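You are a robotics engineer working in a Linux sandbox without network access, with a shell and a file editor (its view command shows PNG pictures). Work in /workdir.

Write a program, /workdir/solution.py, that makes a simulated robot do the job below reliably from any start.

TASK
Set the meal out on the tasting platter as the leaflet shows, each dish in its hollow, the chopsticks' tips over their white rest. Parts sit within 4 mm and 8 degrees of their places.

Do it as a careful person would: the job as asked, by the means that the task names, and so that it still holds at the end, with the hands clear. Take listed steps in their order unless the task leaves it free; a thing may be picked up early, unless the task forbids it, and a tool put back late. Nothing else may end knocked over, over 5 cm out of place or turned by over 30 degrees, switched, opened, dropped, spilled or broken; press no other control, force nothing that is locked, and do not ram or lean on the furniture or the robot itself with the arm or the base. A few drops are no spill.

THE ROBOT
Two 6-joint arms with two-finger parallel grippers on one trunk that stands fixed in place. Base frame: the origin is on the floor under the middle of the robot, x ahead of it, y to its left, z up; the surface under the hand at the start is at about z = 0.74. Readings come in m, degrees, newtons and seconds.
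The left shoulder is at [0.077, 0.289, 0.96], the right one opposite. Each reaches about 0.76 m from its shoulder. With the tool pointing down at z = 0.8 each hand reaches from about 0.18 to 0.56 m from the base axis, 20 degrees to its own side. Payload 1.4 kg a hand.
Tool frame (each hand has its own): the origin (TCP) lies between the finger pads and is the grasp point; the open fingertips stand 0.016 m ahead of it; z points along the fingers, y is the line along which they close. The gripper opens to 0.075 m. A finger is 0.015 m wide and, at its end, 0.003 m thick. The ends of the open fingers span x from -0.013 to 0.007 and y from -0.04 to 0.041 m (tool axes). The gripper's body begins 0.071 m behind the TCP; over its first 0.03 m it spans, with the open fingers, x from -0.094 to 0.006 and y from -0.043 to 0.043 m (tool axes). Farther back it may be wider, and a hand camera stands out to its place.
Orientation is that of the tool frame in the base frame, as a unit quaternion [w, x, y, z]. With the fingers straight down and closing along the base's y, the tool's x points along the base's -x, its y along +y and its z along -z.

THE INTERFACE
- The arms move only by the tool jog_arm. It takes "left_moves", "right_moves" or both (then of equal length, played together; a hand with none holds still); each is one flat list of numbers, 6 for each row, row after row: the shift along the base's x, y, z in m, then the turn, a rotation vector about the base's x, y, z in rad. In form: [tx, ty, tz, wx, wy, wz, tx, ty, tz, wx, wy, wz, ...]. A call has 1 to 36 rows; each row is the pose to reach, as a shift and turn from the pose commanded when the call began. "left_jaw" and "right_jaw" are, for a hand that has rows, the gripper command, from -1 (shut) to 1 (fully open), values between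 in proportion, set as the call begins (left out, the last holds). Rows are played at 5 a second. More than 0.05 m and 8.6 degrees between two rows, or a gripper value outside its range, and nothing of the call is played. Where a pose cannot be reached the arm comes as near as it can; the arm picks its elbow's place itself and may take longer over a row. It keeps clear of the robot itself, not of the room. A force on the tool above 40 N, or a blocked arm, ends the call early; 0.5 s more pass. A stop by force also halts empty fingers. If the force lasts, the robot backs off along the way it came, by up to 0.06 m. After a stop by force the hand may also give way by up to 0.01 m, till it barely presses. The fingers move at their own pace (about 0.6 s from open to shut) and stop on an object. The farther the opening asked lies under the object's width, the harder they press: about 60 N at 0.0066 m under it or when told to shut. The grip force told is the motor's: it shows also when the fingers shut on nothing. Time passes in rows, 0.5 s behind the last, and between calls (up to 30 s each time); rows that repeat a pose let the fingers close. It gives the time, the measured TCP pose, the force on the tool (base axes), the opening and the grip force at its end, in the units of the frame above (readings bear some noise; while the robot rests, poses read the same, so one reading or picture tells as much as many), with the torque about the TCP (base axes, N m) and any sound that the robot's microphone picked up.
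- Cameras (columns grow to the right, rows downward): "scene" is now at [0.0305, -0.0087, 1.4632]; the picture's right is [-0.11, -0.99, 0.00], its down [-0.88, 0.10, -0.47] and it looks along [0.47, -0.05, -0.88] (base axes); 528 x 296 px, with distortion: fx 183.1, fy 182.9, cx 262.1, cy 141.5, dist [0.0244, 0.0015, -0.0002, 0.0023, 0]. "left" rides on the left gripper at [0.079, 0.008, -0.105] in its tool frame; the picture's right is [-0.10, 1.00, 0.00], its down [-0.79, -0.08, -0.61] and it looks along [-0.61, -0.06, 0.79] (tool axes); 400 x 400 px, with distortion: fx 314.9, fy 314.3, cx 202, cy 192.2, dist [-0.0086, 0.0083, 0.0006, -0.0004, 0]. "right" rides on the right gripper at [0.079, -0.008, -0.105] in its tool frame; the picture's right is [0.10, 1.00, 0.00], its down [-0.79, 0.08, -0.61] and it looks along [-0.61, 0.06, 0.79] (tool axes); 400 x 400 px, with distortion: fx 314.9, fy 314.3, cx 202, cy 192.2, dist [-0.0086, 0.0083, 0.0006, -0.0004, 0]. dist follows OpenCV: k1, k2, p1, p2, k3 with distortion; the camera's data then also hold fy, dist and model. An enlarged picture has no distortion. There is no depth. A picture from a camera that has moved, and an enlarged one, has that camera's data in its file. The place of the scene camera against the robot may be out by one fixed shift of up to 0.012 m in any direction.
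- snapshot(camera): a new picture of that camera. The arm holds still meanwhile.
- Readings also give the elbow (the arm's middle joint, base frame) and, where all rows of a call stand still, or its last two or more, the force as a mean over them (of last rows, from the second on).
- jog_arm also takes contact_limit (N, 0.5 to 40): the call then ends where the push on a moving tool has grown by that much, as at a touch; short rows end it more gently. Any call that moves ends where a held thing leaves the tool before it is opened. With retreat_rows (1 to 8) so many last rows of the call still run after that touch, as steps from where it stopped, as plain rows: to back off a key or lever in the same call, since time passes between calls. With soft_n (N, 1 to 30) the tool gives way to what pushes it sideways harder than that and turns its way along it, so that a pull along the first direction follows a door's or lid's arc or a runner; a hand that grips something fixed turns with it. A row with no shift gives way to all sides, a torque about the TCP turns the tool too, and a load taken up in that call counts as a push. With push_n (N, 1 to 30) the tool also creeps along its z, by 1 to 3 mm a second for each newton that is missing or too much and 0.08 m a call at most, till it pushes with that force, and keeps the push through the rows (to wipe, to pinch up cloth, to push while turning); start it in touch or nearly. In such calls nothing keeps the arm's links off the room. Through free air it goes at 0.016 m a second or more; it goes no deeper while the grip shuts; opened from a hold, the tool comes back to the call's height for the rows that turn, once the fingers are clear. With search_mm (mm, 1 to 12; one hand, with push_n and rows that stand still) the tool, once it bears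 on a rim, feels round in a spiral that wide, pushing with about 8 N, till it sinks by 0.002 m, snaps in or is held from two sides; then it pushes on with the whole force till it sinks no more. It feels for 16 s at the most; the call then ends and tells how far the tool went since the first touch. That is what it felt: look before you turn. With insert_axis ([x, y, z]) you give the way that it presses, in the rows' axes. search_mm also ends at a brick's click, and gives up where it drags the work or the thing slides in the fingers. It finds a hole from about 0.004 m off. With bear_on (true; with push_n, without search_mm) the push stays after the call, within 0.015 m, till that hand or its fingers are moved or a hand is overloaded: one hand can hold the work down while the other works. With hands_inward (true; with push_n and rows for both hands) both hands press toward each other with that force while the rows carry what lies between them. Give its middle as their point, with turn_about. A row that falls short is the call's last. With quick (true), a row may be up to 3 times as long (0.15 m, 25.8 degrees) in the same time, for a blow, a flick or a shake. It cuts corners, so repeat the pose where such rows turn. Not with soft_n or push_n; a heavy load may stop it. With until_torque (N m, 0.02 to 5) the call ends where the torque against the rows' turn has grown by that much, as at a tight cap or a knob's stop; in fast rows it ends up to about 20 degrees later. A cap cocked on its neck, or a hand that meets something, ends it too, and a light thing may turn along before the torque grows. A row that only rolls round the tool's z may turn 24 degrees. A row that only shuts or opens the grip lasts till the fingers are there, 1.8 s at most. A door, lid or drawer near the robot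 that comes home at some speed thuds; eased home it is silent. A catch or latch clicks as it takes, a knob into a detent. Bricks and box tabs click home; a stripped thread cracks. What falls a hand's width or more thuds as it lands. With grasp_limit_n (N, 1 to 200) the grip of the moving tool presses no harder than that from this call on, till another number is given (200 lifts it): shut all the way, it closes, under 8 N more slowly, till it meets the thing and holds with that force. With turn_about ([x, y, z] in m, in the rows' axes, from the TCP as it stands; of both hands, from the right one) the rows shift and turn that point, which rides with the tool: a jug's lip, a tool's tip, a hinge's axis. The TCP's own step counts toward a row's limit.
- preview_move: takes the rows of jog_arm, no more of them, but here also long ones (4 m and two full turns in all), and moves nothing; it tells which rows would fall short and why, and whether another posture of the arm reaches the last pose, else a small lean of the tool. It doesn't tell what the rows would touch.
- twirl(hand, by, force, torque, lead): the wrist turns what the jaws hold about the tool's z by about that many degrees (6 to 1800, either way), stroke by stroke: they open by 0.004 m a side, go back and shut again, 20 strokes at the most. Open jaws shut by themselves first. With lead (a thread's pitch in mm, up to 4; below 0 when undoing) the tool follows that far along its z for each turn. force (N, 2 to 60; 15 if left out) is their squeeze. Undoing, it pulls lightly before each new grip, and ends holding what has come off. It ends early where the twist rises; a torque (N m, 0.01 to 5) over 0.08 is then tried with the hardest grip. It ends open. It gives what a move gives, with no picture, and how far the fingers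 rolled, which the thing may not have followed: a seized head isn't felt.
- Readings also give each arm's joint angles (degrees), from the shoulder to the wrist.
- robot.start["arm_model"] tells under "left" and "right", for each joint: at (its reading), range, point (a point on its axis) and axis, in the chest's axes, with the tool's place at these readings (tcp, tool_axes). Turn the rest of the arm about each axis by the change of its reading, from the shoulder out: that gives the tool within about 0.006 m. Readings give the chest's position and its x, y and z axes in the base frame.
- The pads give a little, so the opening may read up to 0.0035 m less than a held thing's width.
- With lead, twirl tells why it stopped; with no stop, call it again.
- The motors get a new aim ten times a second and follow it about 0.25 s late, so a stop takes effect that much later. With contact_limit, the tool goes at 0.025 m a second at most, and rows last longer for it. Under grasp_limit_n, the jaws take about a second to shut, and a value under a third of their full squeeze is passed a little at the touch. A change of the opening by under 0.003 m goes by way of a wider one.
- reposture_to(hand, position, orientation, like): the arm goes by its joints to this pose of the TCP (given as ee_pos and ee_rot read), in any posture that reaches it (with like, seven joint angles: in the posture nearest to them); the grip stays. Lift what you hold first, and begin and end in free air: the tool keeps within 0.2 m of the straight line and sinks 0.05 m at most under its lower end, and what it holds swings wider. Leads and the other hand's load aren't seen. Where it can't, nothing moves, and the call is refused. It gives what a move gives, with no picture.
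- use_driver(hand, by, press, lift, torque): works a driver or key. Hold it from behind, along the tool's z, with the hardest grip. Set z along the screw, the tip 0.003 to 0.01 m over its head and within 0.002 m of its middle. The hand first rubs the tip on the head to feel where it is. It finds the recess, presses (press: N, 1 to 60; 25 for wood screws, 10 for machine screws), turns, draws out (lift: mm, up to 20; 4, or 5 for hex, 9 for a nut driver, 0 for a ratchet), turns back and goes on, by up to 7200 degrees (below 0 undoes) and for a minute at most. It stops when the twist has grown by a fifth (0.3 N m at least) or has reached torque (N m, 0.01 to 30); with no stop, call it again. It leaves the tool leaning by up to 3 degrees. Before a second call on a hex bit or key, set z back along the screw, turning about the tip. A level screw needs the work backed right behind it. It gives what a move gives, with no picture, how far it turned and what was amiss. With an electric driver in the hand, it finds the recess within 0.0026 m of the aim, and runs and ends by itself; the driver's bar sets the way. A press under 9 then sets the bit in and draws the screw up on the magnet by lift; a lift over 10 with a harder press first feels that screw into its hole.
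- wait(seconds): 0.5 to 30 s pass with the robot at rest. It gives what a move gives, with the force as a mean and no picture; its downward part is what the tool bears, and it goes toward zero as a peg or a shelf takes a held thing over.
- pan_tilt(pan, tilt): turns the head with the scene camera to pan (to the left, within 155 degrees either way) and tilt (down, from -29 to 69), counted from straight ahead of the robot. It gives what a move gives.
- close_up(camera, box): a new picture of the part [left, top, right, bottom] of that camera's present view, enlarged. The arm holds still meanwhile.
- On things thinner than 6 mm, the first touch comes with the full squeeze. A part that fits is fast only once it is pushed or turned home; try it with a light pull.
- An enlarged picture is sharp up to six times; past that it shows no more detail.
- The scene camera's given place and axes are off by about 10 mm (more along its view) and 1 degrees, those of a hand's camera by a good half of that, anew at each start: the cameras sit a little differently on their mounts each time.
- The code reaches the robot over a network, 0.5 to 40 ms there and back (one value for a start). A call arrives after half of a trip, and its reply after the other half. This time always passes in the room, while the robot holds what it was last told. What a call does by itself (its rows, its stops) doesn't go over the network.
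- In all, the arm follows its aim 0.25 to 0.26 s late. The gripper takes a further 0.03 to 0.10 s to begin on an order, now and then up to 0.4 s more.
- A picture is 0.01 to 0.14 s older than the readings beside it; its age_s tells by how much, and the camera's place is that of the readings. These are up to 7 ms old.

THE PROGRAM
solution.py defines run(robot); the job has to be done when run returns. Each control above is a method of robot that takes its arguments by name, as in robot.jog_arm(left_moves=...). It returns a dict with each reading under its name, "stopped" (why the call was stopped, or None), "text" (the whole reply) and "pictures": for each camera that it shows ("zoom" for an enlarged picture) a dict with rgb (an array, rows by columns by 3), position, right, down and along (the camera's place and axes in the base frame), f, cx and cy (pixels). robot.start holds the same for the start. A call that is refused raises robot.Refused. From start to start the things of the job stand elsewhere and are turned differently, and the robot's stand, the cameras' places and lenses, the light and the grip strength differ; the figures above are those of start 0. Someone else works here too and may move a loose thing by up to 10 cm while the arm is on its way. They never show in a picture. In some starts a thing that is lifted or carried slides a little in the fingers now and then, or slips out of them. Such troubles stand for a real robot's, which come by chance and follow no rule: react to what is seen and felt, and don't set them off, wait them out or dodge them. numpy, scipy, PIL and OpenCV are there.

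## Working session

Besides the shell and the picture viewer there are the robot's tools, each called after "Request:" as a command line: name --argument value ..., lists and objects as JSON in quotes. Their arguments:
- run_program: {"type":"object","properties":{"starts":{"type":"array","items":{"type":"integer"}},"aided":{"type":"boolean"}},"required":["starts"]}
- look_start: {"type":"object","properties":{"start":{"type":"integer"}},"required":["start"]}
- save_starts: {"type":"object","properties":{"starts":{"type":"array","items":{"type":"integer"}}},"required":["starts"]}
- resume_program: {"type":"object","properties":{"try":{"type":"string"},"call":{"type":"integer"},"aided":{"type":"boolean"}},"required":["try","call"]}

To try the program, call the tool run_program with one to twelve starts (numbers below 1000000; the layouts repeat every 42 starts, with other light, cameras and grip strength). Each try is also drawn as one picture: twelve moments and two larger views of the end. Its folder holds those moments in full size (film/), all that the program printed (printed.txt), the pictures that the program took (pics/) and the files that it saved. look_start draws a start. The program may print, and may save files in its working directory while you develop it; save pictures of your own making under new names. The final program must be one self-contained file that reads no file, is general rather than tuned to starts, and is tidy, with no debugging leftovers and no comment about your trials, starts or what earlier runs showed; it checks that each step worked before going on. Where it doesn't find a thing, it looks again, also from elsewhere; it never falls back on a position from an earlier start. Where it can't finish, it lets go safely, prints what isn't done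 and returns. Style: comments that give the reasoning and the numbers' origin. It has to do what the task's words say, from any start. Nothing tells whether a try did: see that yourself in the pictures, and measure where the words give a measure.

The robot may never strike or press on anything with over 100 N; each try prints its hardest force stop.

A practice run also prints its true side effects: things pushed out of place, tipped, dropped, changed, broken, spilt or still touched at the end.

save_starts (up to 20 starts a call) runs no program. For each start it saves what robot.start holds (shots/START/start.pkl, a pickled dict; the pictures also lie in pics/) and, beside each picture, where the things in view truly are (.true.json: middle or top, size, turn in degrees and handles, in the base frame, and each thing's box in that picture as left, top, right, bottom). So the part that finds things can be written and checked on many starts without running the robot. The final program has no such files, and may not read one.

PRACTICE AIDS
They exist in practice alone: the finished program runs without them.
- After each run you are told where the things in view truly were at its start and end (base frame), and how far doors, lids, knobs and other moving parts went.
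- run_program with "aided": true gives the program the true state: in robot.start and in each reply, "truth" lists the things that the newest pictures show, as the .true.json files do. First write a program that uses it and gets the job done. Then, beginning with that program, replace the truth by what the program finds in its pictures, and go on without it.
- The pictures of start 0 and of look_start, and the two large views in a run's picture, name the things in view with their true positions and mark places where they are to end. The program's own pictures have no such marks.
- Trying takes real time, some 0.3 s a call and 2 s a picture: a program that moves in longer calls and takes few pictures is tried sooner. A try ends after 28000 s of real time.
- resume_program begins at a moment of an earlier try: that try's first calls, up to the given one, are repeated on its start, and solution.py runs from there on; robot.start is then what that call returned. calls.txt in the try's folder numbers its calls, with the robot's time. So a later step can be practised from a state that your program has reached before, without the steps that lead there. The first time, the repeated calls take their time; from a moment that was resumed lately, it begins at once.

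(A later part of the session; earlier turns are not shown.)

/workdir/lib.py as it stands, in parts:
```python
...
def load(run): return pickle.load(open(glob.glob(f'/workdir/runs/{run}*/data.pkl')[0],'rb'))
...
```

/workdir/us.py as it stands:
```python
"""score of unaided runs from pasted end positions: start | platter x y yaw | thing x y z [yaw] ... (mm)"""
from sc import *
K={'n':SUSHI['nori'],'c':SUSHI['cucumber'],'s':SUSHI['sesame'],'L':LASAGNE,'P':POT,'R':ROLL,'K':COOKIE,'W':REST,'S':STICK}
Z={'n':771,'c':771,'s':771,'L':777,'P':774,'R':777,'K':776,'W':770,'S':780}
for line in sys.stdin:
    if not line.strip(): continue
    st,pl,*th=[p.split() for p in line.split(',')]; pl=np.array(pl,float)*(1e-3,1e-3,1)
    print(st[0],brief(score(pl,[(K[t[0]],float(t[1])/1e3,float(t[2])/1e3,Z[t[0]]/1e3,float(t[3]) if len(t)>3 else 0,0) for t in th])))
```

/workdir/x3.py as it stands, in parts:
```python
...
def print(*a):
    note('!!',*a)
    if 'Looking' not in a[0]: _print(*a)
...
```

Request:
run_program --starts '[28,29,30,31,32,33,34]' --aided false

```text
start 28: the program ran to its end; ended at 1025 s after 570 calls; force stops 0; side effects: none; picture: runs/028_start28/film.png
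truly, at the start (base frame, m): tasting platter middle [0.53, -0.096, 0.76], turned -84.0 degrees; nori sushi piece middle [0.33, 0.232, 0.752], turned 172.0 degrees; cucumber sushi piece middle [0.706, 0.322, 0.752], turned -65.0 degrees; sesame sushi piece middle [0.741, 0.154, 0.752], turned -141.0 degrees; sesame sushi piece middle [0.475, 0.38, 0.752], turned 12.0 degrees; nori sushi piece middle [0.469, 0.196, 0.756], turned 123.0 degrees; cucumber sushi piece middle [0.407, 0.366, 0.752], turned 52.0 degrees; lasagne square middle [0.491, -0.46, 0.762], turned -151.0 degrees; mint summer roll middle [0.671, -0.372, 0.758], turned -53.0 degrees; small cookie sandwich middle [0.427, -0.378, 0.761], turned -102.0 degrees; chopstick rest middle [0.299, -0.187, 0.751], turned 169.0 degrees; red chopstick middle [0.301, 0.017, 0.761], turned -86.0 degrees; red chopstick middle [0.325, 0.019, 0.761], turned -86.0 degrees; chopstick holder middle [0.314, 0.003, 0.751], turned -86.0 degrees; sushi tray middle [0.5, 0.21, 0.745], turned -90.0 degrees; takeaway tray middle [0.482, -0.436, 0.745], turned -102.0 degrees
truly, at the end (base frame, m): tasting platter middle [0.53, -0.096, 0.76], turned -84.0 degrees; nori sushi piece middle [0.519, -0.179, 0.771], turned 134.0 degrees; cucumber sushi piece middle [0.522, -0.233, 0.771], turned -163.0 degrees; sesame sushi piece middle [0.511, -0.126, 0.771], turned 90.0 degrees; sesame sushi piece middle [0.507, -0.072, 0.771], turned -57.0 degrees; nori sushi piece middle [0.494, 0.035, 0.771], turned -141.0 degrees; cucumber sushi piece middle [0.5, -0.019, 0.771], turned -2.0 degrees; lasagne square middle [0.581, 0.035, 0.777], turned -85.0 degrees; peanut sauce pot middle [0.59, -0.041, 0.774], turned -158.0 degrees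; mint summer roll middle [0.599, -0.125, 0.777], turned -84.0 degrees; small cookie sandwich middle [0.612, -0.22, 0.776], turned -95.0 degrees; chopstick rest middle [0.441, -0.066, 0.77], turned 96.0 degrees; red chopstick middle [0.458, -0.105, 0.78], turned -84.0 degrees; red chopstick middle [0.434, -0.108, 0.78], turned -84.0 degrees; takeaway tray middle [0.482, -0.436, 0.745], turned -102.0 degrees
Looking again: the sauce pot is not where it was
The meal is set out.

start 29: the program ran to its end; ended at 903 s after 510 calls; force stops 0; side effects: none; picture: runs/028_start29/film.png
truly, at the start (base frame, m): tasting platter middle [0.509, 0.019, 0.76], turned -86.0 degrees; nori sushi piece middle [0.519, 0.334, 0.756], turned -161.0 degrees; cucumber sushi piece middle [0.473, 0.447, 0.752], turned 95.0 degrees; sesame sushi piece middle [0.328, 0.396, 0.752], turned -114.0 degrees; sesame sushi piece middle [0.445, 0.371, 0.756], turned -63.0 degrees; nori sushi piece middle [0.758, 0.328, 0.752], turned -34.0 degrees; cucumber sushi piece middle [0.666, 0.279, 0.752], turned -53.0 degrees; lasagne square middle [0.432, -0.274, 0.762], turned 15.0 degrees; peanut sauce pot middle [0.549, -0.431, 0.756], turned 170.0 degrees; mint summer roll middle [0.537, -0.247, 0.762], turned 159.0 degrees; small cookie sandwich middle [0.329, -0.361, 0.757], turned 78.0 degrees; chopstick rest middle [0.315, -0.061, 0.751], turned 25.0 degrees; red chopstick middle [0.316, 0.115, 0.761], turned -89.0 degrees; red chopstick middle [0.34, 0.116, 0.761], turned -89.0 degrees; chopstick holder middle [0.328, 0.1, 0.751], turned -89.0 degrees; takeaway tray middle [0.521, -0.304, 0.745], turned -79.0 degrees
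truly, at the end (base frame, m): tasting platter middle [0.509, 0.019, 0.76], turned -86.0 degrees; nori sushi piece middle [0.478, 0.151, 0.771], turned 173.0 degrees; cucumber sushi piece middle [0.482, 0.099, 0.771], turned 24.0 degrees; sesame sushi piece middle [0.485, 0.045, 0.771], turned 115.0 degrees; sesame sushi piece middle [0.488, -0.01, 0.771], turned -180.0 degrees; nori sushi piece middle [0.491, -0.064, 0.771], turned 180.0 degrees; cucumber sushi piece middle [0.497, -0.117, 0.771], turned -111.0 degrees; lasagne square middle [0.565, 0.147, 0.777], turned 93.0 degrees; peanut sauce pot middle [0.571, 0.071, 0.774], turned -125.0 degrees; mint summer roll middle [0.577, -0.013, 0.777], turned -87.0 degrees; small cookie sandwich middle [0.583, -0.11, 0.776], turned 113.0 degrees; chopstick rest middle [0.42, 0.054, 0.77], turned 94.0 degrees; red chopstick middle [0.411, 0.012, 0.78], turned -86.0 degrees; red chopstick middle [0.435, 0.014, 0.78], turned -87.0 degrees; sushi tray middle [0.493, 0.314, 0.745], turned -89.0 degrees; chopstick holder middle [0.326, 0.1, 0.751], turned -89.0 degrees
Looking again: the sauce pot is not where it was
The meal is set out.

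start 30: the program ran to its end; ended at 825 s after 473 calls; force stops 0; side effects: none; picture: runs/028_start30/film.png
truly, at the start (base frame, m): tasting platter middle [0.454, -0.121, 0.76], turned -86.0 degrees; nori sushi piece middle [0.487, 0.162, 0.756], turned 64.0 degrees; cucumber sushi piece middle [0.574, 0.169, 0.752], turned 123.0 degrees; sesame sushi piece middle [0.323, 0.237, 0.756], turned 89.0 degrees; sesame sushi piece middle [0.281, 0.129, 0.752], turned -66.0 degrees; nori sushi piece middle [0.606, 0.316, 0.752], turned -87.0 degrees; cucumber sushi piece middle [0.469, 0.35, 0.752], turned -85.0 degrees; lasagne square middle [0.395, -0.472, 0.762], turned -87.0 degrees; peanut sauce pot middle [0.519, -0.446, 0.76], turned 90.0 degrees; mint summer roll middle [0.439, -0.577, 0.758], turned 7.0 degrees; small cookie sandwich middle [0.438, -0.377, 0.761], turned 50.0 degrees; chopstick rest middle [0.28, -0.385, 0.751], turned -81.0 degrees; red chopstick middle [0.244, -0.023, 0.761], turned -84.0 degrees; red chopstick middle [0.267, -0.02, 0.761], turned -84.0 degrees; chopstick holder middle [0.257, -0.036, 0.751], turned -84.0 degrees; sushi tray middle [0.413, 0.205, 0.745], turned -88.0 degrees
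truly, at the end (base frame, m): tasting platter middle [0.454, -0.121, 0.76], turned -86.0 degrees; nori sushi piece middle [0.424, 0.011, 0.771], turned 83.0 degrees; cucumber sushi piece middle [0.442, -0.257, 0.771], turned 7.0 degrees; sesame sushi piece middle [0.43, -0.096, 0.771], turned 64.0 degrees; sesame sushi piece middle [0.435, -0.15, 0.771], turned -48.0 degrees; nori sushi piece middle [0.437, -0.203, 0.771], turned -142.0 degrees; cucumber sushi piece middle [0.427, -0.042, 0.771], turned -127.0 degrees; lasagne square middle [0.511, 0.007, 0.777], turned 4.0 degrees; peanut sauce pot middle [0.518, -0.068, 0.774], turned 138.0 degrees; mint summer roll middle [0.523, -0.153, 0.777], turned 95.0 degrees; small cookie sandwich middle [0.531, -0.249, 0.776], turned 85.0 degrees; chopstick rest middle [0.366, -0.088, 0.77], turned -86.0 degrees; red chopstick middle [0.38, -0.129, 0.78], turned -86.0 degrees; red chopstick middle [0.357, -0.131, 0.78], turned -86.0 degrees; sushi tray middle [0.413, 0.205, 0.745], turned -88.0 degrees; takeaway tray middle [0.45, -0.425, 0.745], turned -90.0 degrees
The meal is set out.

start 31: the program ran to its end; ended at 1219 s after 651 calls; force stops 0; side effects: none; picture: runs/028_start31/film.png
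truly, at the start (base frame, m): tasting platter middle [0.519, -0.087, 0.76], turned -85.0 degrees; nori sushi piece middle [0.745, 0.172, 0.752], turned 177.0 degrees; cucumber sushi piece middle [0.295, 0.236, 0.752], turned 94.0 degrees; sesame sushi piece middle [0.469, 0.229, 0.756], turned -175.0 degrees; sesame sushi piece middle [0.366, 0.202, 0.752], turned 32.0 degrees; nori sushi piece middle [0.679, 0.265, 0.752], turned -59.0 degrees; cucumber sushi piece middle [0.411, 0.344, 0.752], turned -162.0 degrees; lasagne square middle [0.542, -0.458, 0.762], turned -147.0 degrees; peanut sauce pot middle [0.313, -0.528, 0.756], turned 7.0 degrees; mint summer roll middle [0.705, -0.363, 0.758], turned -175.0 degrees; small cookie sandwich middle [0.532, -0.588, 0.757], turned 48.0 degrees; chopstick rest middle [0.328, -0.398, 0.751], turned 133.0 degrees; red chopstick middle [0.312, -0.052, 0.761], turned -90.0 degrees; red chopstick middle [0.336, -0.052, 0.761], turned -90.0 degrees; takeaway tray middle [0.5, -0.425, 0.745], turned -90.0 degrees; sushi tray middle [0.5, 0.21, 0.745], turned -90.0 degrees
truly, at the end (base frame, m): tasting platter middle [0.519, -0.087, 0.76], turned -85.0 degrees; nori sushi piece middle [0.506, -0.17, 0.771], turned 151.0 degrees; cucumber sushi piece middle [0.51, -0.222, 0.771], turned 64.0 degrees; sesame sushi piece middle [0.495, -0.063, 0.771], turned 145.0 degrees; sesame sushi piece middle [0.499, -0.116, 0.771], turned -55.0 degrees; nori sushi piece middle [0.485, 0.045, 0.771], turned -100.0 degrees; cucumber sushi piece middle [0.488, -0.008, 0.771], turned 153.0 degrees; peanut sauce pot middle [0.58, -0.033, 0.774], turned 103.0 degrees; mint summer roll middle [0.587, -0.117, 0.777], turned -84.0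 degrees; small cookie sandwich middle [0.597, -0.213, 0.776], turned 83.0 degrees; chopstick rest middle [0.429, -0.055, 0.77], turned -84.0 degrees; red chopstick middle [0.312, -0.052, 0.761], turned -90.0 degrees; red chopstick middle [0.336, -0.052, 0.761], turned -90.0 degrees; takeaway tray middle [0.5, -0.425, 0.745], turned -90.0 degrees
Looking again: the nori sushi is not where it was
Looking again: a lasagne is not to be seen
Looking again: a lasagne is not to be seen
Looking again: a lasagne is not to be seen
Looking again: a sauce pot is not to be seen
Looking again: a sauce pot is not to be seen
Looking again: a sauce pot is not to be seen
Looking again: the platter is not to be seen
Looking again: the platter is not to be seen
Looking again: the platter is not to be seen
Looking again: the platter is not to be seen
Looking again: the platter is not to be seen
Looking again: the platter is not to be seen
Looking again: the platter is not to be seen
Looking again: the platter is not to be seen
Looking again: the platter is not to be seen
Looking again: the platter is not to be seen
Looking again: the platter is not to be seen
Looking again: the platter is not to be seen
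Looking again: the platter is not to be seen
Looking again: the platter is not to be seen
Looking again: the platter is not to be seen
Looking again: the platter is not to be seen
Looking again: the platter is not to be seen
Looking again: the platter is not to be seen
Not done: lasagne, sauce pot, chopstick, chopstick

start 32: the program ran to its end; ended at 922 s after 516 calls; force stops 0; side effects: none; picture: runs/028_start32/film.png
truly, at the start (base frame, m): tasting platter middle [0.487, -0.095, 0.76], turned -92.0 degrees; nori sushi piece middle [0.29, 0.321, 0.752], turned 161.0 degrees; cucumber sushi piece middle [0.477, 0.341, 0.752], turned -171.0 degrees; sesame sushi piece middle [0.303, 0.221, 0.752], turned 95.0 degrees; sesame sushi piece middle [0.367, 0.338, 0.752], turned 49.0 degrees; nori sushi piece middle [0.509, 0.177, 0.756], turned -23.0 degrees; cucumber sushi piece middle [0.64, 0.222, 0.752], turned -101.0 degrees; lasagne square middle [0.268, -0.46, 0.758], turned -58.0 degrees; peanut sauce pot middle [0.452, -0.567, 0.756], turned -7.0 degrees; mint summer roll middle [0.431, -0.348, 0.762], turned 162.0 degrees; small cookie sandwich middle [0.399, -0.429, 0.761], turned 99.0 degrees; chopstick rest middle [0.312, -0.278, 0.751], turned 176.0 degrees; red chopstick middle [0.238, -0.083, 0.761], turned -86.0 degrees; red chopstick middle [0.262, -0.082, 0.761], turned -86.0 degrees; chopstick holder middle [0.251, -0.098, 0.751], turned -86.0 degrees; sushi tray middle [0.45, 0.21, 0.745], turned -90.0 degrees
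truly, at the end (base frame, m): tasting platter middle [0.487, -0.095, 0.76], turned -92.0 degrees; nori sushi piece middle [0.468, 0.041, 0.771], turned -156.0 degrees; cucumber sushi piece middle [0.469, -0.014, 0.771], turned -97.0 degrees; sesame sushi piece middle [0.466, -0.121, 0.771], turned 78.0 degrees; sesame sushi piece middle [0.467, -0.068, 0.771], turned 2.0 degrees; nori sushi piece middle [0.464, -0.176, 0.771], turned -56.0 degrees; cucumber sushi piece middle [0.462, -0.23, 0.771], turned -103.0 degrees; lasagne square middle [0.556, 0.028, 0.777], turned -92.0 degrees; peanut sauce pot middle [0.553, -0.049, 0.774], turned 52.0 degrees; mint summer roll middle [0.553, -0.132, 0.777], turned 88.0 degrees; small cookie sandwich middle [0.551, -0.229, 0.776], turned -158.0 degrees; chopstick rest middle [0.403, -0.053, 0.77], turned -91.0 degrees; red chopstick middle [0.413, -0.096, 0.78], turned -92.0 degrees; red chopstick middle [0.39, -0.093, 0.78], turned -92.0 degrees; takeaway tray middle [0.458, -0.41, 0.745], turned -90.0 degrees; sushi tray middle [0.45, 0.21, 0.745], turned -90.0 degrees
The meal is set out.

start 33: the program ran to its end; ended at 852 s after 474 calls; force stops 0; side effects: none; picture: runs/028_start33/film.png
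truly, at the start (base frame, m): tasting platter middle [0.524, -0.1, 0.76], turned -94.0 degrees; nori sushi piece middle [0.705, 0.156, 0.752], turned 168.0 degrees; cucumber sushi piece middle [0.323, 0.093, 0.752], turned 53.0 degrees; sesame sushi piece middle [0.687, 0.247, 0.752], turned 95.0 degrees; sesame sushi piece middle [0.45, 0.375, 0.752], turned -118.0 degrees; nori sushi piece middle [0.427, 0.264, 0.756], turned 179.0 degrees; cucumber sushi piece middle [0.436, 0.184, 0.756], turned 162.0 degrees; lasagne square middle [0.513, -0.468, 0.762], turned 137.0 degrees; peanut sauce pot middle [0.718, -0.439, 0.756], turned -156.0 degrees; mint summer roll middle [0.473, -0.37, 0.762], turned -11.0 degrees; small cookie sandwich middle [0.421, -0.484, 0.761], turned 156.0 degrees; chopstick rest middle [0.322, -0.489, 0.751], turned -178.0 degrees; red chopstick middle [0.31, -0.057, 0.761], turned -91.0 degrees; red chopstick middle [0.334, -0.057, 0.761], turned -91.0 degrees; takeaway tray middle [0.5, -0.425, 0.745], turned -90.0 degrees; sushi tray middle [0.5, 0.21, 0.745], turned -90.0 degrees
truly, at the end (base frame, m): tasting platter middle [0.524, -0.1, 0.76], turned -94.0 degrees; nori sushi piece middle [0.496, -0.181, 0.771], turned 134.0 degrees; cucumber sushi piece middle [0.509, -0.018, 0.771], turned 34.0 degrees; sesame sushi piece middle [0.5, -0.127, 0.771], turned 31.0 degrees; sesame sushi piece middle [0.505, -0.073, 0.771], turned 177.0 degrees; nori sushi piece middle [0.51, 0.037, 0.771], turned 85.0 degrees; cucumber sushi piece middle [0.493, -0.233, 0.771], turned 157.0 degrees; lasagne square middle [0.6, 0.019, 0.777], turned 175.0 degrees; peanut sauce pot middle [0.594, -0.057, 0.774], turned -116.0 degrees; mint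 summer roll middle [0.587, -0.14, 0.777], turned -94.0 degrees; small cookie sandwich middle [0.58, -0.239, 0.776], turned -148.0 degrees; chopstick rest middle [0.441, -0.054, 0.77], turned -94.0 degrees; red chopstick middle [0.425, -0.095, 0.78], turned -94.0 degrees; red chopstick middle [0.449, -0.096, 0.78], turned -94.0 degrees
Looking again: the cucumber sushi is not where it was
The meal is set out.

start 34: the program ran to its end; ended at 916 s after 523 calls; force stops 0; side effects: none; picture: runs/028_start34/film.png
truly, at the start (base frame, m): tasting platter middle [0.52, -0.092, 0.76], turned -94.0 degrees; nori sushi piece middle [0.533, 0.177, 0.756], turned -42.0 degrees; cucumber sushi piece middle [0.695, 0.196, 0.752], turned -61.0 degrees; sesame sushi piece middle [0.629, 0.356, 0.752], turned -3.0 degrees; sesame sushi piece middle [0.53, 0.267, 0.756], turned 144.0 degrees; nori sushi piece middle [0.327, 0.216, 0.752], turned 45.0 degrees; cucumber sushi piece middle [0.458, 0.246, 0.756], turned 74.0 degrees; lasagne square middle [0.458, -0.48, 0.762], turned 15.0 degrees; mint summer roll middle [0.57, -0.447, 0.762], turned -61.0 degrees; small cookie sandwich middle [0.33, -0.436, 0.757], turned 162.0 degrees; chopstick rest middle [0.351, -0.268, 0.751], turned 10.0 degrees; red chopstick middle [0.309, -0.022, 0.761], turned -104.0 degrees; red chopstick middle [0.333, -0.028, 0.761], turned -104.0 degrees; chopstick holder middle [0.318, -0.039, 0.751], turned -104.0 degrees; sushi tray middle [0.5, 0.21, 0.745], turned -90.0 degrees; takeaway tray middle [0.5, -0.425, 0.745], turned -90.0 degrees
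truly, at the end (base frame, m): tasting platter middle [0.52, -0.092, 0.76], turned -94.0 degrees; nori sushi piece middle [0.507, 0.043, 0.771], turned -61.0 degrees; cucumber sushi piece middle [0.49, -0.226, 0.771], turned -67.0 degrees; sesame sushi piece middle [0.501, -0.065, 0.771], turned -66.0 degrees; sesame sushi piece middle [0.498, -0.118, 0.771], turned 151.0 degrees; nori sushi piece middle [0.494, -0.172, 0.771], turned -4.0 degrees; cucumber sushi piece middle [0.504, -0.012, 0.771], turned 40.0 degrees; lasagne square middle [0.594, 0.029, 0.777], turned 86.0 degrees; peanut sauce pot middle [0.588, -0.048, 0.774], turned 161.0 degrees; mint summer roll middle [0.583, -0.133, 0.777], turned 86.0 degrees; small cookie sandwich middle [0.576, -0.23, 0.776], turned -67.0 degrees; chopstick rest middle [0.437, -0.046, 0.77], turned 87.0 degrees; red chopstick middle [0.422, -0.086, 0.78], turned -94.0 degrees; red chopstick middle [0.446, -0.087, 0.78], turned -93.0 degrees; takeaway tray middle [0.5, -0.425, 0.745], turned -90.0 degrees
Looking again: the cookie is not where it was
Looking again: the right arm was stopped: stopped in row 6 (right hand): the held thing left the tool; the commanded pose is now the measured one
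The meal is set out.
```

View /workdir/runs/028_start31/film.png

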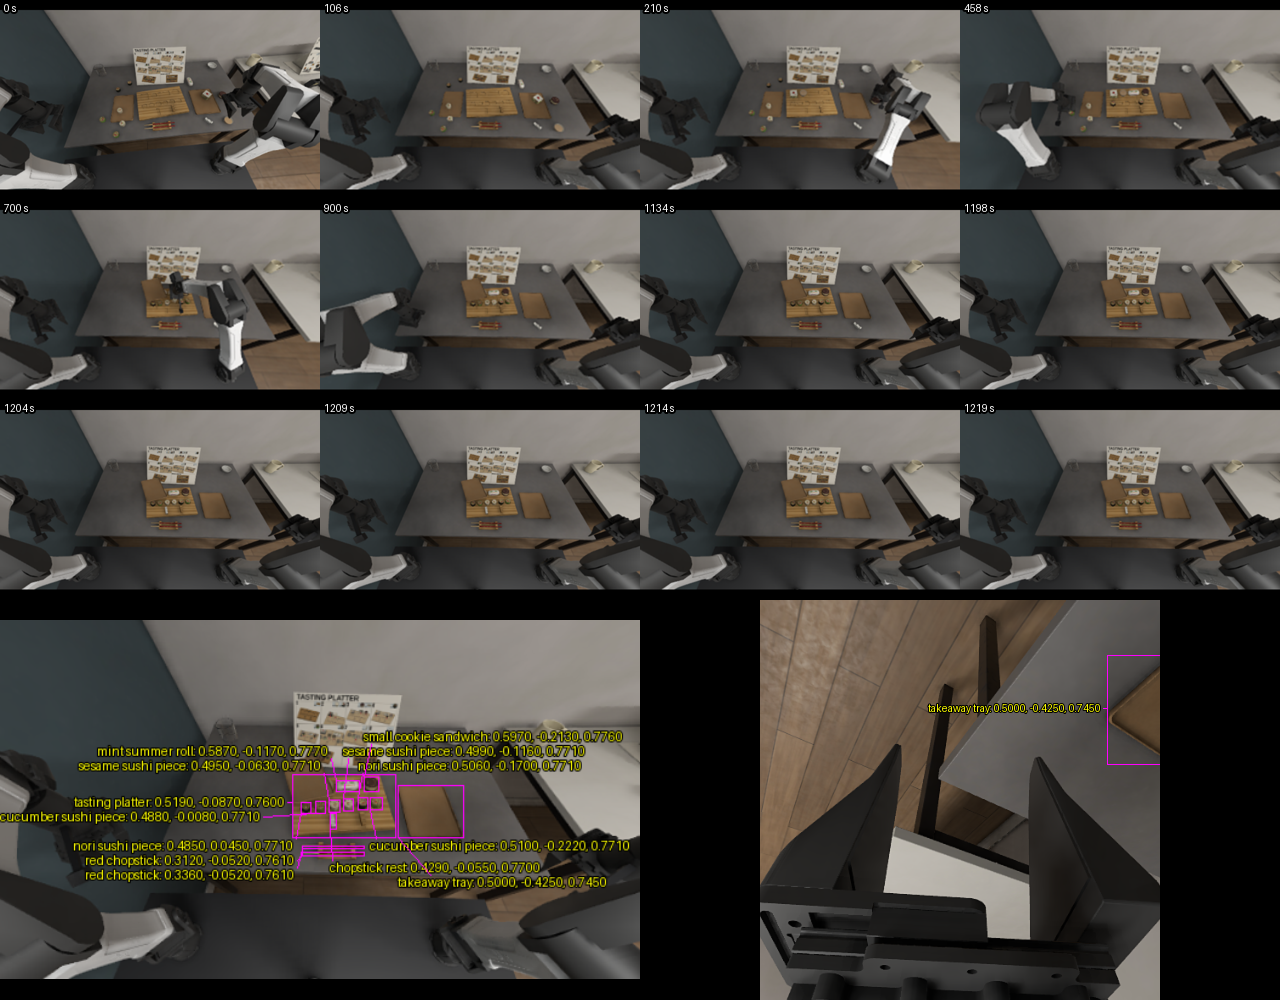

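```bash
cd /workdir && OMP_NUM_THREADS=1 python3 us.py <<'EOF'
28,530 -96 -84,n 519 -179,c 522 -233,s 511 -126,s 507 -72,n 494 35,c 500 -19,L 581 35 -85,P 590 -41,R 599 -125 -84,K 612 -220,W 441 -66 96,S 458 -105 -84,S 434 -108 -84
29,509 19 -86,n 478 151,c 482 99,s 485 45,s 488 -10,n 491 -64,c 497 -117,L 565 147 93,P 571 71,R 577 -13 -87,K 583 -110,W 420 54 94,S 411 12 -86,S 435 14 -87
30,454 -121 -86,n 424 11,c 442 -257,s 430 -96,s 435 -150,n 437 -203,c 427 -42,L 511 7 4,P 518 -68,R 523 -153 95,K 531 -249,W 366 -88 -86,S 380 -129 -86,S 357 -131 -86
32,487 -95 -92,n 468 41,c 469 -14,s 466 -121,s 467 -68,n 464 -176,c 462 -230,L 556 28 -92,P 553 -49,R 553 -132 88,K 551 -229,W 403 -53 -91,S 413 -96 -92,S 390 -93 -92
33,524 -100 -94,n 496 -181,c 509 -18,s 500 -127,s 505 -73,n 510 37,c 493 -233,L 600 19 175,P 594 -57,R 587 -140 -94,K 580 -239,W 441 -54 -94,S 425 -95 -94,S 449 -96 -94
34,520 -92 -94,n 507 43,c 490 -226,s 501 -65,s 498 -118,n 494 -172,c 504 -12,L 594 29 86,P 588 -48,R 583 -133 86,K 576 -230,W 437 -46 87,S 422 -86 -94,S 446 -87 -93
EOF
awk '{print $1,$2,$4}' runs/028_start31/calls.txt | tail -215 | awk '{printf "%s:%s ", $1, substr($3,1,2)} END{print ""}'; ls runs/028_start31/pics | wc -l
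```

```text
28 OK   cucum 2.0 sesam 1.7 nori  1.6 turn 2 tilt 0
29 OK   nori  2.1 lasag 1.7 sesam 1.4 turn 1 tilt 0
30 OK   chops 2.7 chops 2.6 sauce 1.9 turn 1 tilt 0
32 OK   chops 3.0 cucum 1.7 cooki 1.5 turn 1 tilt 0
33 OK   chops 2.5 nori  2.2 nori  2.2 turn 1 tilt 0
34 OK   cucum 2.0 cooki 1.9 sesam 1.6 turn 1 tilt 0
437:sn 438:jo 439:jo 440:sn 441:jo 442:jo 443:sn 444:jo 445:jo 446:sn 447:jo 448:jo 449:sn 450:jo 451:jo 452:sn 453:jo 454:jo 455:sn 456:jo 457:cl 458:sn 459:cl 460:cl 461:cl 462:cl 463:cl 464:cl 465:jo 466:sn 467:jo 468:jo 469:sn 470:jo 471:jo 472:sn 473:jo 474:jo 475:sn 476:jo 477:jo 478:sn 479:jo 480:jo 481:sn 482:jo 483:jo 484:sn 485:jo 486:jo 487:sn 488:jo 489:jo 490:sn 491:jo 492:jo 493:sn 494:jo 495:jo 496:sn 497:jo 498:jo 499:sn 500:jo 501:cl 502:sn 503:cl 504:sn 505:cl 506:cl 507:cl 508:cl 509:cl 510:cl 511:jo 512:sn 513:jo 514:jo 515:sn 516:jo 517:jo 518:sn 519:jo 520:jo 521:sn 522:jo 523:jo 524:sn 525:jo 526:jo 527:sn 528:jo 529:jo 530:sn 531:jo 532:jo 533:sn 534:jo 535:jo 536:sn 537:jo 538:jo 539:sn 540:jo 541:jo 542:sn 543:jo 544:jo 545:sn 546:jo 547:cl 548:sn 549:cl 550:cl 551:cl 552:cl 553:cl 554:cl 555:cl 556:sn 557:cl 558:cl 559:cl 560:cl 561:cl 562:cl 563:cl 564:sn 565:cl 566:cl 567:cl 568:cl 569:cl 570:cl 571:cl 572:sn 573:cl 574:cl 575:cl 576:cl 577:cl 578:cl 579:jo 580:jo 581:sn 582:jo 583:sn 584:jo 585:jo 586:jo 587:jo 588:sn 589:jo 590:jo 591:jo 592:sn 593:jo 594:jo 595:jo 596:jo 597:jo 598:cl 599:sn 600:cl 601:cl 602:sn 603:cl 604:cl 605:sn 606:cl 607:cl 608:sn 609:cl 610:cl 611:sn 612:cl 613:cl 614:sn 615:cl 616:cl 617:sn 618:cl 619:cl 620:sn 621:cl 622:cl 623:sn 624:cl 625:cl 626:sn 627:cl 628:cl 629:sn 630:cl 631:cl 632:sn 633:cl 634:cl 635:sn 636:cl 637:cl 638:sn 639:cl 640:cl 641:sn 642:cl 643:cl 644:sn 645:cl 646:cl 647:sn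 648:cl 649:cl 650:sn 651:cl 
680
```

```bash
cd /workdir && cat tile.py; awk '$2>440 && $2<700 {printf "%s:%s:%s ", $1,int($2), substr($4,1,2)} END{print ""}' runs/028_start31/calls.txt; ls runs/028_start31/pics | grep png | tr '\n' ' ' | sed 's/.png//g' | cut -c1-4200 | tail -c 2800
```

```text
import sys, cv2, numpy as np
def tile(files, out, cols=2, scale=1.0):
    ims=[cv2.imread(f) if isinstance(f,str) else (np.ascontiguousarray(f[...,::-1]) if f.ndim==3 else f) for f in files]
    ims=[cv2.resize(i,None,fx=scale,fy=scale,interpolation=cv2.INTER_CUBIC if scale>1 else cv2.INTER_AREA) if scale!=1 else i for i in ims]
    h=max(i.shape[0] for i in ims); w=max(i.shape[1] for i in ims)
    rows=(len(ims)+cols-1)//cols
    o=np.zeros((rows*h,cols*w,3),np.uint8)
    for k,i in enumerate(ims):
        if i.ndim==2: i=cv2.cvtColor(i,cv2.COLOR_GRAY2BGR)
        o[(k//cols)*h:(k//cols)*h+i.shape[0],(k%cols)*w:(k%cols)*w+i.shape[1]]=i
    cv2.imwrite(out,o)
if __name__=="__main__":
    tile(sys.argv[4:],sys.argv[1],int(sys.argv[2]),float(sys.argv[3]))
255:452:jo 256:455:jo 257:455:sn 258:456:jo 259:456:sn 260:457:jo 261:459:jo 262:460:jo 263:462:jo 264:464:jo 265:464:sn 266:467:jo 267:471:jo 268:472:jo 269:472:sn 270:475:jo 271:476:jo 272:476:sn 273:478:jo 274:480:jo 275:481:jo 276:483:jo 277:483:sn 278:485:jo 279:486:jo 280:486:sn 281:488:jo 282:490:jo 283:491:jo 284:493:jo 285:495:jo 286:500:jo 287:500:cl 288:500:sn 289:500:cl 290:500:cl 291:501:cl 292:501:cl 293:501:cl 294:501:cl 295:515:jo 296:522:jo 297:522:sn 298:523:jo 299:523:sn 300:525:jo 301:526:jo 302:528:jo 303:530:jo 304:530:sn 305:532:jo 306:538:jo 307:540:jo 308:540:sn 309:542:jo 310:543:jo 311:543:sn 312:545:jo 313:547:jo 314:547:sn 315:549:jo 316:550:jo 317:552:jo 318:554:jo 319:559:jo 320:559:cl 321:559:sn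 322:560:cl 323:560:cl 324:560:cl 325:560:cl 326:560:cl 327:561:cl 328:575:jo 329:581:jo 330:581:sn 331:582:jo 332:582:sn 333:584:jo 334:585:jo 335:587:jo 336:588:jo 337:588:sn 338:590:jo 339:590:sn 340:592:jo 341:594:jo 342:594:sn 343:596:jo 344:597:jo 345:599:jo 346:600:jo 347:600:sn 348:603:jo 349:604:jo 350:606:jo 351:608:jo 352:614:jo 353:614:cl 354:614:sn 355:614:cl 356:614:cl 357:615:cl 358:615:cl 359:615:cl 360:615:cl 361:630:jo 362:634:jo 363:634:sn 364:635:jo 365:635:sn 366:636:jo 367:638:jo 368:639:jo 369:641:jo 370:643:jo 371:643:sn 372:646:jo 373:649:jo 374:651:jo 375:651:sn 376:653:jo 377:655:jo 378:656:jo 379:658:jo 380:663:jo 381:663:cl 382:664:sn 383:664:cl 384:664:cl 385:664:cl 386:664:cl 387:665:cl 388:665:cl 389:675:jo 390:682:jo 391:682:sn 392:683:jo 393:683:sn 394:685:jo 395:686:jo 396:687:jo 397:688:jo 398:690:jo 399:692:jo 400:692:sn 401:695:jo 402:699:jo 
oom 067_zoom 068_zoom 069_zoom 073_right 075_right 082_right 088_right 095_zoom 096_scene 097_zoom 098_zoom 099_zoom 100_zoom 101_zoom 102_zoom 106_right 108_right 114_right 119_right 126_zoom 127_scene 128_zoom 129_zoom 130_zoom 131_zoom 132_zoom 133_zoom 137_right 139_right 146_right 150_right 154_right 160_zoom 161_scene 162_zoom 163_zoom 164_zoom 165_zoom 166_zoom 167_zoom 171_right 173_right 182_right 186_right 191_right 194_right 201_zoom 202_scene 203_zoom 204_zoom 205_zoom 206_zoom 207_zoom 208_zoom 212_left 214_left 219_left 223_left 227_left 233_zoom 234_scene 235_zoom 236_zoom 237_zoom 238_zoom 239_zoom 240_zoom 244_left 247_zoom 248_scene 249_zoom 250_zoom 251_zoom 252_zoom 253_zoom 254_zoom 258_left 260_left 267_left 271_left 278_zoom 279_scene 280_zoom 281_zoom 282_zoom 283_zoom 284_zoom 285_zoom 288_left 290_left 297_left 301_left 304_left 310_left 313_left 320_zoom 321_scene 322_zoom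 323_zoom 324_zoom 325_zoom 326_zoom 327_zoom 330_right 332_right 338_right 342_right 345_right 348_right 355_zoom 356_scene 357_zoom 358_zoom 359_zoom 360_zoom 361_zoom 362_zoom 365_right 367_right 372_right 375_right 378_right 383_right 389_zoom 390_scene 391_zoom 392_zoom 393_zoom 394_zoom 395_zoom 396_zoom 399_left 401_left 407_left 412_left 418_zoom 419_scene 420_zoom 421_zoom 422_zoom 423_zoom 424_zoom 425_zoom 428_right 430_right 437_right 442_right 445_right 451_zoom 452_scene 453_zoom 454_zoom 455_zoom 456_zoom 457_zoom 458_zoom 460_left 463_right 467_left 470_right 473_left 476_right 480_left 483_right 486_left 489_right 492_left 495_right 498_zoom 499_scene 500_zoom 501_zoom 502_zoom 503_zoom 504_zoom 505_zoom 507_left 510_right 514_left 517_right 520_left 523_right 526_left 529_right 533_left 536_right 539_left 542_right 544_zoom 545_scene 546_zoom 547_scene 548_zoom 549_zoom 550_zoom 551_zoom 552_zoom 553_zoom 555_left 558_right 561_left 565_right 568_left 571_right 574_left 577_right 580_left 583_right 587_left 590_right 592_zoom 593_scene 594_zoom 595_zoom 596_zoom 597_zoom 598_zoom 599_zoom 600_zoom 601_scene 602_zoom 603_zoom 604_zoom 605_zoom 606_zoom 607_zoom 608_zoom 609_scene 610_zoom 611_zoom 612_zoom 613_zoom 614_zoom 615_zoom 616_zoom 617_scene 618_zoom 619_zoom 620_zoom 621_zoom 622_zoom 623_zoom 626_right 628_right 633_right 637_right 643_zoom 644_scene 645_zoom 646_zoom 647_scene 648_zoom 649_zoom 650_scene 651_zoom 652_zoom 653_scene 654_zoom 655_zoom 656_scene 657_zoom 658_zoom 659_scene 660_zoom 661_zoom 662_scene 663_zoom 664_zoom 665_scene 666_zoom 667_zoom 668_scene 669_zoom 670_zoom 671_scene 672_zoom 673_zoom 674_scene 675_zoom 676_zoom 677_scene 678_zoom 679_zoom 680_scene 681_zoom 682_zoom 683_scene 684_zoom 685_zoom 686_scene 687_zoom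 688_zoom 689_scene 690_zoom 691_zoom 692_scene 693_zoom 694_zoom 695_scene 696_zoom 
```

```bash
cd /workdir/runs/028_start31/pics && python3 ../../../tile.py ../../../my/a.png 4 0.75 258_left.png 260_left.png 267_left.png 271_left.png 288_left.png 290_left.png 297_left.png 301_left.png 304_left.png 310_left.png 313_left.png 330_right.png; python3 ../../../tile.py ../../../my/b.png 2 1 248_scene.png 279_scene.png 321_scene.png 356_scene.png 390_scene.png 419_scene.png
```

```text
(no output)
```

View /workdir/my/b.png

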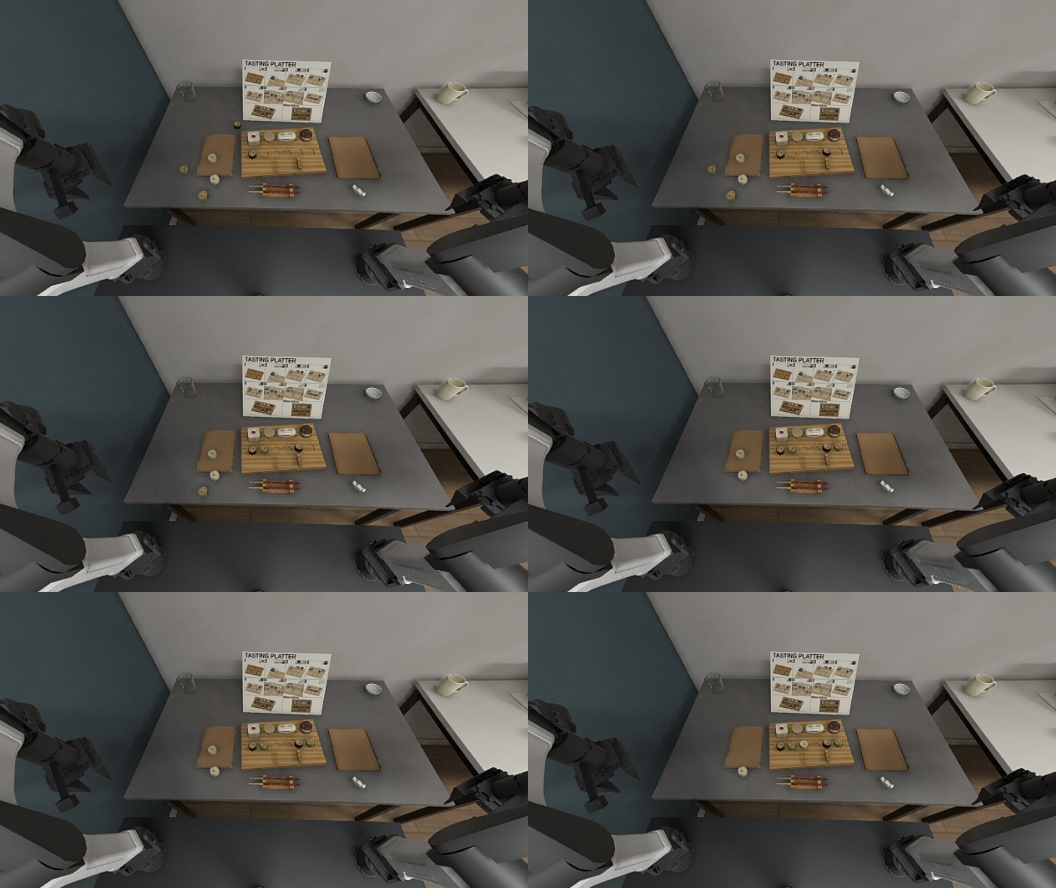

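```bash
cd /workdir/runs/028_start31/pics && python3 ../../../tile.py ../../../my/a.png 3 1 428_right.png 430_right.png 437_right.png 442_right.png 445_right.png 451_zoom.png
```

```text
(no output)
```

View /workdir/my/a.png

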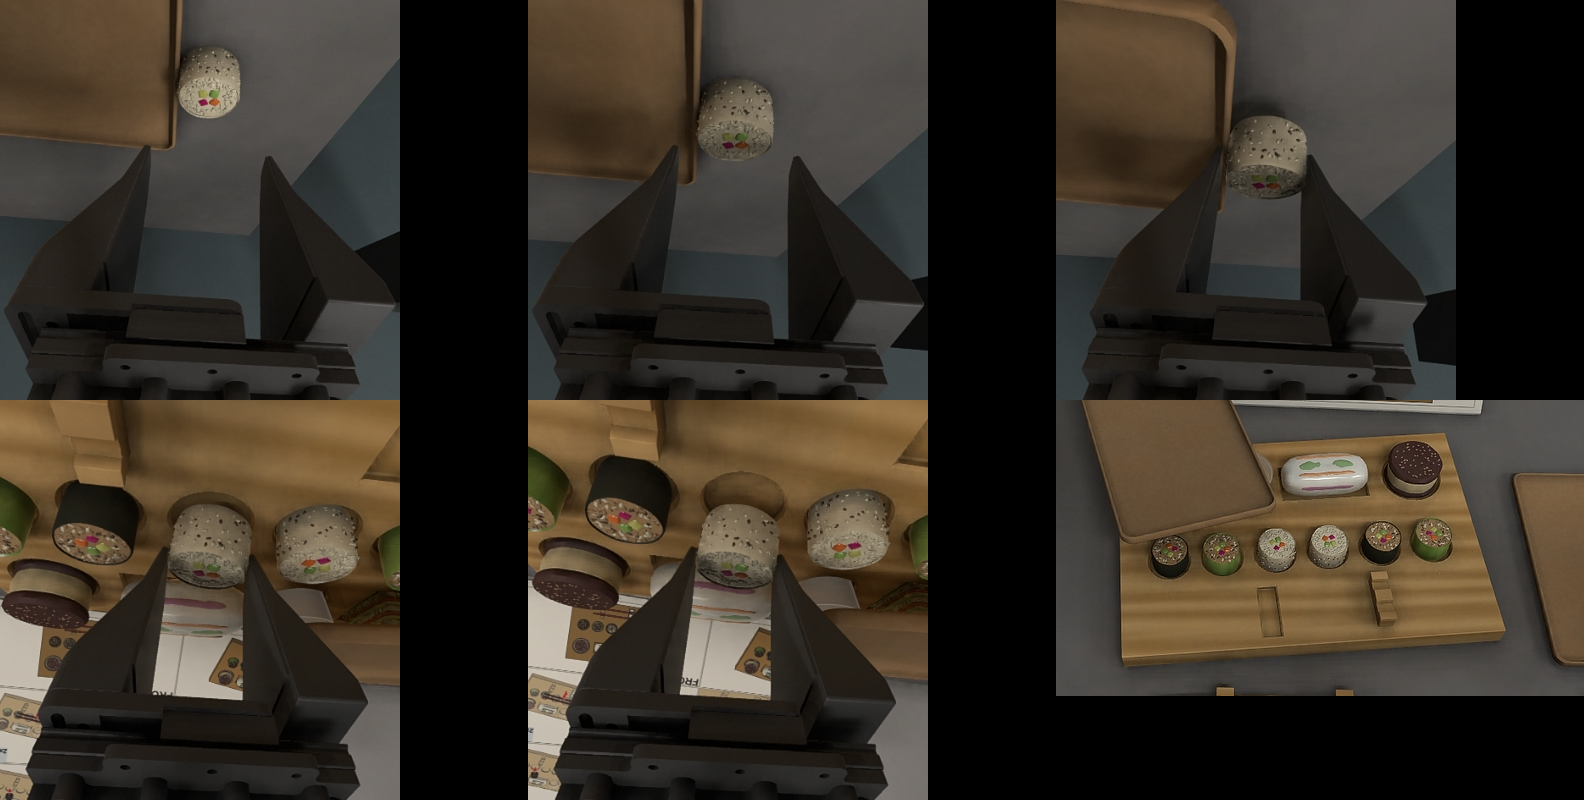

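```bash
cd /workdir && cat > t8.py <<'EOF'
from sc import *
import collections
E=collections.defaultdict(list)
for d in sorted(glob.glob('runs/0[12]*')):
    if int(d[5:8])<17 or d[5:8] in('025','026'): continue
    try: D=pickle.load(open(d+'/data.pkl','rb'))
    except Exception: continue
    for a,b in zip(D,D[1:]):
        if b['tag']=='held' and a['tag']=='locate': E[b['kind']].append(b['opening']*1e3)
for k,v in E.items(): print(k,len(v),np.percentile(v,[0,2,10,50,90,98,100]).round(1))
EOF
OMP_NUM_THREADS=1 python3 t8.py; cat > x6.py <<'EOF'
def run(robot):
    print(robot.start['right_opening'],robot.start['right_force'],robot.start['right_torque'],robot.start['right_ee_pos'])
    for t in robot.snapshot(camera='right').get('truth',[]): print(t)
EOF
cp solution.py my/final_v1.py; cp x6.py solution.py
```

```text
sauce pot 46 [53.4 53.5 53.7 53.9 54.2 54.6 54.7]
lasagne 61 [53.6 53.7 53.7 54.  54.2 54.3 57.1]
cookie 40 [55.9 55.9 56.1 56.5 56.8 56.9 57.1]
summer roll 63 [37.9 41.3 41.6 42.1 42.9 44.3 45. ]
nori sushi 80 [36.3 36.5 36.7 36.9 37.2 37.2 37.3]
cucumber sushi 85 [36.1 36.4 36.6 36.9 37.2 37.4 37.5]
sesame sushi 71 [36.5 36.5 36.6 36.9 37.2 37.4 37.4]
white rest 35 [15.5 15.5 15.6 15.9 51.9 52.  52.1]
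chopstick 102 [5.1 5.2 5.4 5.5 5.8 5.8 6. ]
```

Request:
resume_program --try "028_start31" --call 398 --aided true

```text
start 31: the program ran to its end; ended at 690 s after 1 calls; force stops 0; side effects: pl sushi4 is still touched; picture: runs/029_start31/film.png
truly, at the start (base frame, m): tasting platter middle [0.519, -0.087, 0.76], turned -85.0 degrees; nori sushi piece middle [0.745, 0.172, 0.752], turned 177.0 degrees; cucumber sushi piece middle [0.295, 0.236, 0.752], turned 94.0 degrees; sesame sushi piece middle [0.469, 0.229, 0.756], turned -175.0 degrees; sesame sushi piece middle [0.366, 0.202, 0.752], turned 32.0 degrees; nori sushi piece middle [0.679, 0.265, 0.752], turned -59.0 degrees; cucumber sushi piece middle [0.411, 0.344, 0.752], turned -162.0 degrees; lasagne square middle [0.542, -0.458, 0.762], turned -147.0 degrees; peanut sauce pot middle [0.313, -0.528, 0.756], turned 7.0 degrees; mint summer roll middle [0.705, -0.363, 0.758], turned -175.0 degrees; small cookie sandwich middle [0.532, -0.588, 0.757], turned 48.0 degrees; chopstick rest middle [0.328, -0.398, 0.751], turned 133.0 degrees; red chopstick middle [0.312, -0.052, 0.761], turned -90.0 degrees; red chopstick middle [0.336, -0.052, 0.761], turned -90.0 degrees; takeaway tray middle [0.5, -0.425, 0.745], turned -90.0 degrees; sushi tray middle [0.5, 0.21, 0.745], turned -90.0 degrees
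truly, at the end (base frame, m): tasting platter middle [0.519, -0.087, 0.76], turned -85.0 degrees; nori sushi piece middle [0.506, -0.17, 0.771], turned 151.0 degrees; cucumber sushi piece middle [0.51, -0.222, 0.771], turned 64.0 degrees; sesame sushi piece middle [0.494, -0.063, 0.771], turned 145.0 degrees; sesame sushi piece middle [0.366, 0.202, 0.752], turned 32.0 degrees; nori sushi piece middle [0.485, 0.044, 0.771], turned -100.0 degrees; cucumber sushi piece middle [0.489, -0.009, 0.771], turned 157.0 degrees; lasagne square middle [0.571, 0.043, 0.777], turned -85.0 degrees; peanut sauce pot middle [0.581, -0.033, 0.774], turned 103.0 degrees; mint summer roll middle [0.589, -0.117, 0.777], turned -84.0 degrees; small cookie sandwich middle [0.597, -0.213, 0.776], turned 83.0 degrees; chopstick rest middle [0.328, -0.398, 0.751], turned 133.0 degrees; red chopstick middle [0.312, -0.052, 0.761], turned -90.0 degrees; sushi tray middle [0.5, 0.21, 0.745], turned -90.0 degrees; chopstick holder middle [0.324, -0.067, 0.751], turned -90.0 degrees
0.0366 [1.2, 1.0, 0.7] [-0.08, 0.01, 0.02] [0.3556, 0.2234, 0.796]
{'name': 'tasting platter', 'centre': [0.519, -0.087, 0.76], 'size': [0.37, 0.25, 0.041], 'yaw': -85.0, 'tilt': 0, 'foot_top_z': [0.74, 0.781]}
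{'name': 'nori sushi piece', 'centre': [0.506, -0.17, 0.771], 'size': [0.038, 0.038, 0.025], 'yaw': 151.0, 'tilt': 0, 'foot_top_z': [0.759, 0.784]}
{'name': 'cucumber sushi piece', 'centre': [0.51, -0.222, 0.771], 'size': [0.038, 0.038, 0.025], 'yaw': 64.0, 'tilt': 0, 'foot_top_z': [0.759, 0.784]}
{'name': 'sesame sushi piece', 'centre': [0.494, -0.063, 0.771], 'size': [0.038, 0.038, 0.025], 'yaw': 145.0, 'tilt': 0, 'foot_top_z': [0.759, 0.784]}
{'name': 'sesame sushi piece', 'centre': [0.366, 0.202, 0.752], 'size': [0.038, 0.038, 0.025], 'yaw': 32.0, 'tilt': 0, 'foot_top_z': [0.74, 0.765]}
{'name': 'nori sushi piece', 'centre': [0.485, 0.044, 0.771], 'size': [0.038, 0.038, 0.025], 'yaw': -100.0, 'tilt': 0, 'foot_top_z': [0.759, 0.784]}
{'name': 'cucumber sushi piece', 'centre': [0.489, -0.009, 0.771], 'size': [0.038, 0.038, 0.025], 'yaw': 157.0, 'tilt': 0, 'foot_top_z': [0.759, 0.784]}
{'name': 'lasagne square', 'centre': [0.571, 0.043, 0.777], 'size': [0.054, 0.054, 0.036], 'yaw': -85.0, 'tilt': 0, 'foot_top_z': [0.759, 0.795]}
{'name': 'peanut sauce pot', 'centre': [0.581, -0.033, 0.774], 'size': [0.055, 0.055, 0.033], 'yaw': 103.0, 'tilt': 0, 'foot_top_z': [0.758, 0.791]}
{'name': 'mint summer roll', 'centre': [0.589, -0.117, 0.777], 'size': [0.092, 0.042, 0.036], 'yaw': -84.0, 'tilt': 0, 'foot_top_z': [0.759, 0.795]}
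{'name': 'small cookie sandwich', 'centre': [0.597, -0.213, 0.776], 'size': [0.057, 0.057, 0.034], 'yaw': 83.0, 'tilt': 0, 'foot_top_z': [0.759, 0.793]}
{'name': 'chopstick rest', 'centre': [0.328, -0.398, 0.751], 'size': [0.016, 0.052, 0.022], 'yaw': 133.0, 'tilt': 0, 'foot_top_z': [0.74, 0.762]}
{'name': 'red chopstick', 'centre': [0.312, -0.052, 0.761], 'size': [0.21, 0.006, 0.006], 'yaw': -90.0, 'tilt': 0, 'foot_top_z': [0.758, 0.764]}
{'name': 'red chopstick', 'centre': [0.336, -0.052, 0.761], 'size': [0.21, 0.006, 0.006], 'yaw': -90.0, 'tilt': 0, 'foot_top_z': [0.758, 0.764]}
{'name': 'sushi tray', 'centre': [0.5, 0.21, 0.745], 'size': [0.16, 0.23, 0.011], 'yaw': -90.0, 'tilt': 0, 'foot_top_z': [0.74, 0.751]}
{'name': 'chopstick holder', 'centre': [0.324, -0.067, 0.751], 'size': [0.13, 0.052, 0.022], 'yaw': -90.0, 'tilt': 0, 'foot_top_z': [0.74, 0.762]}
```

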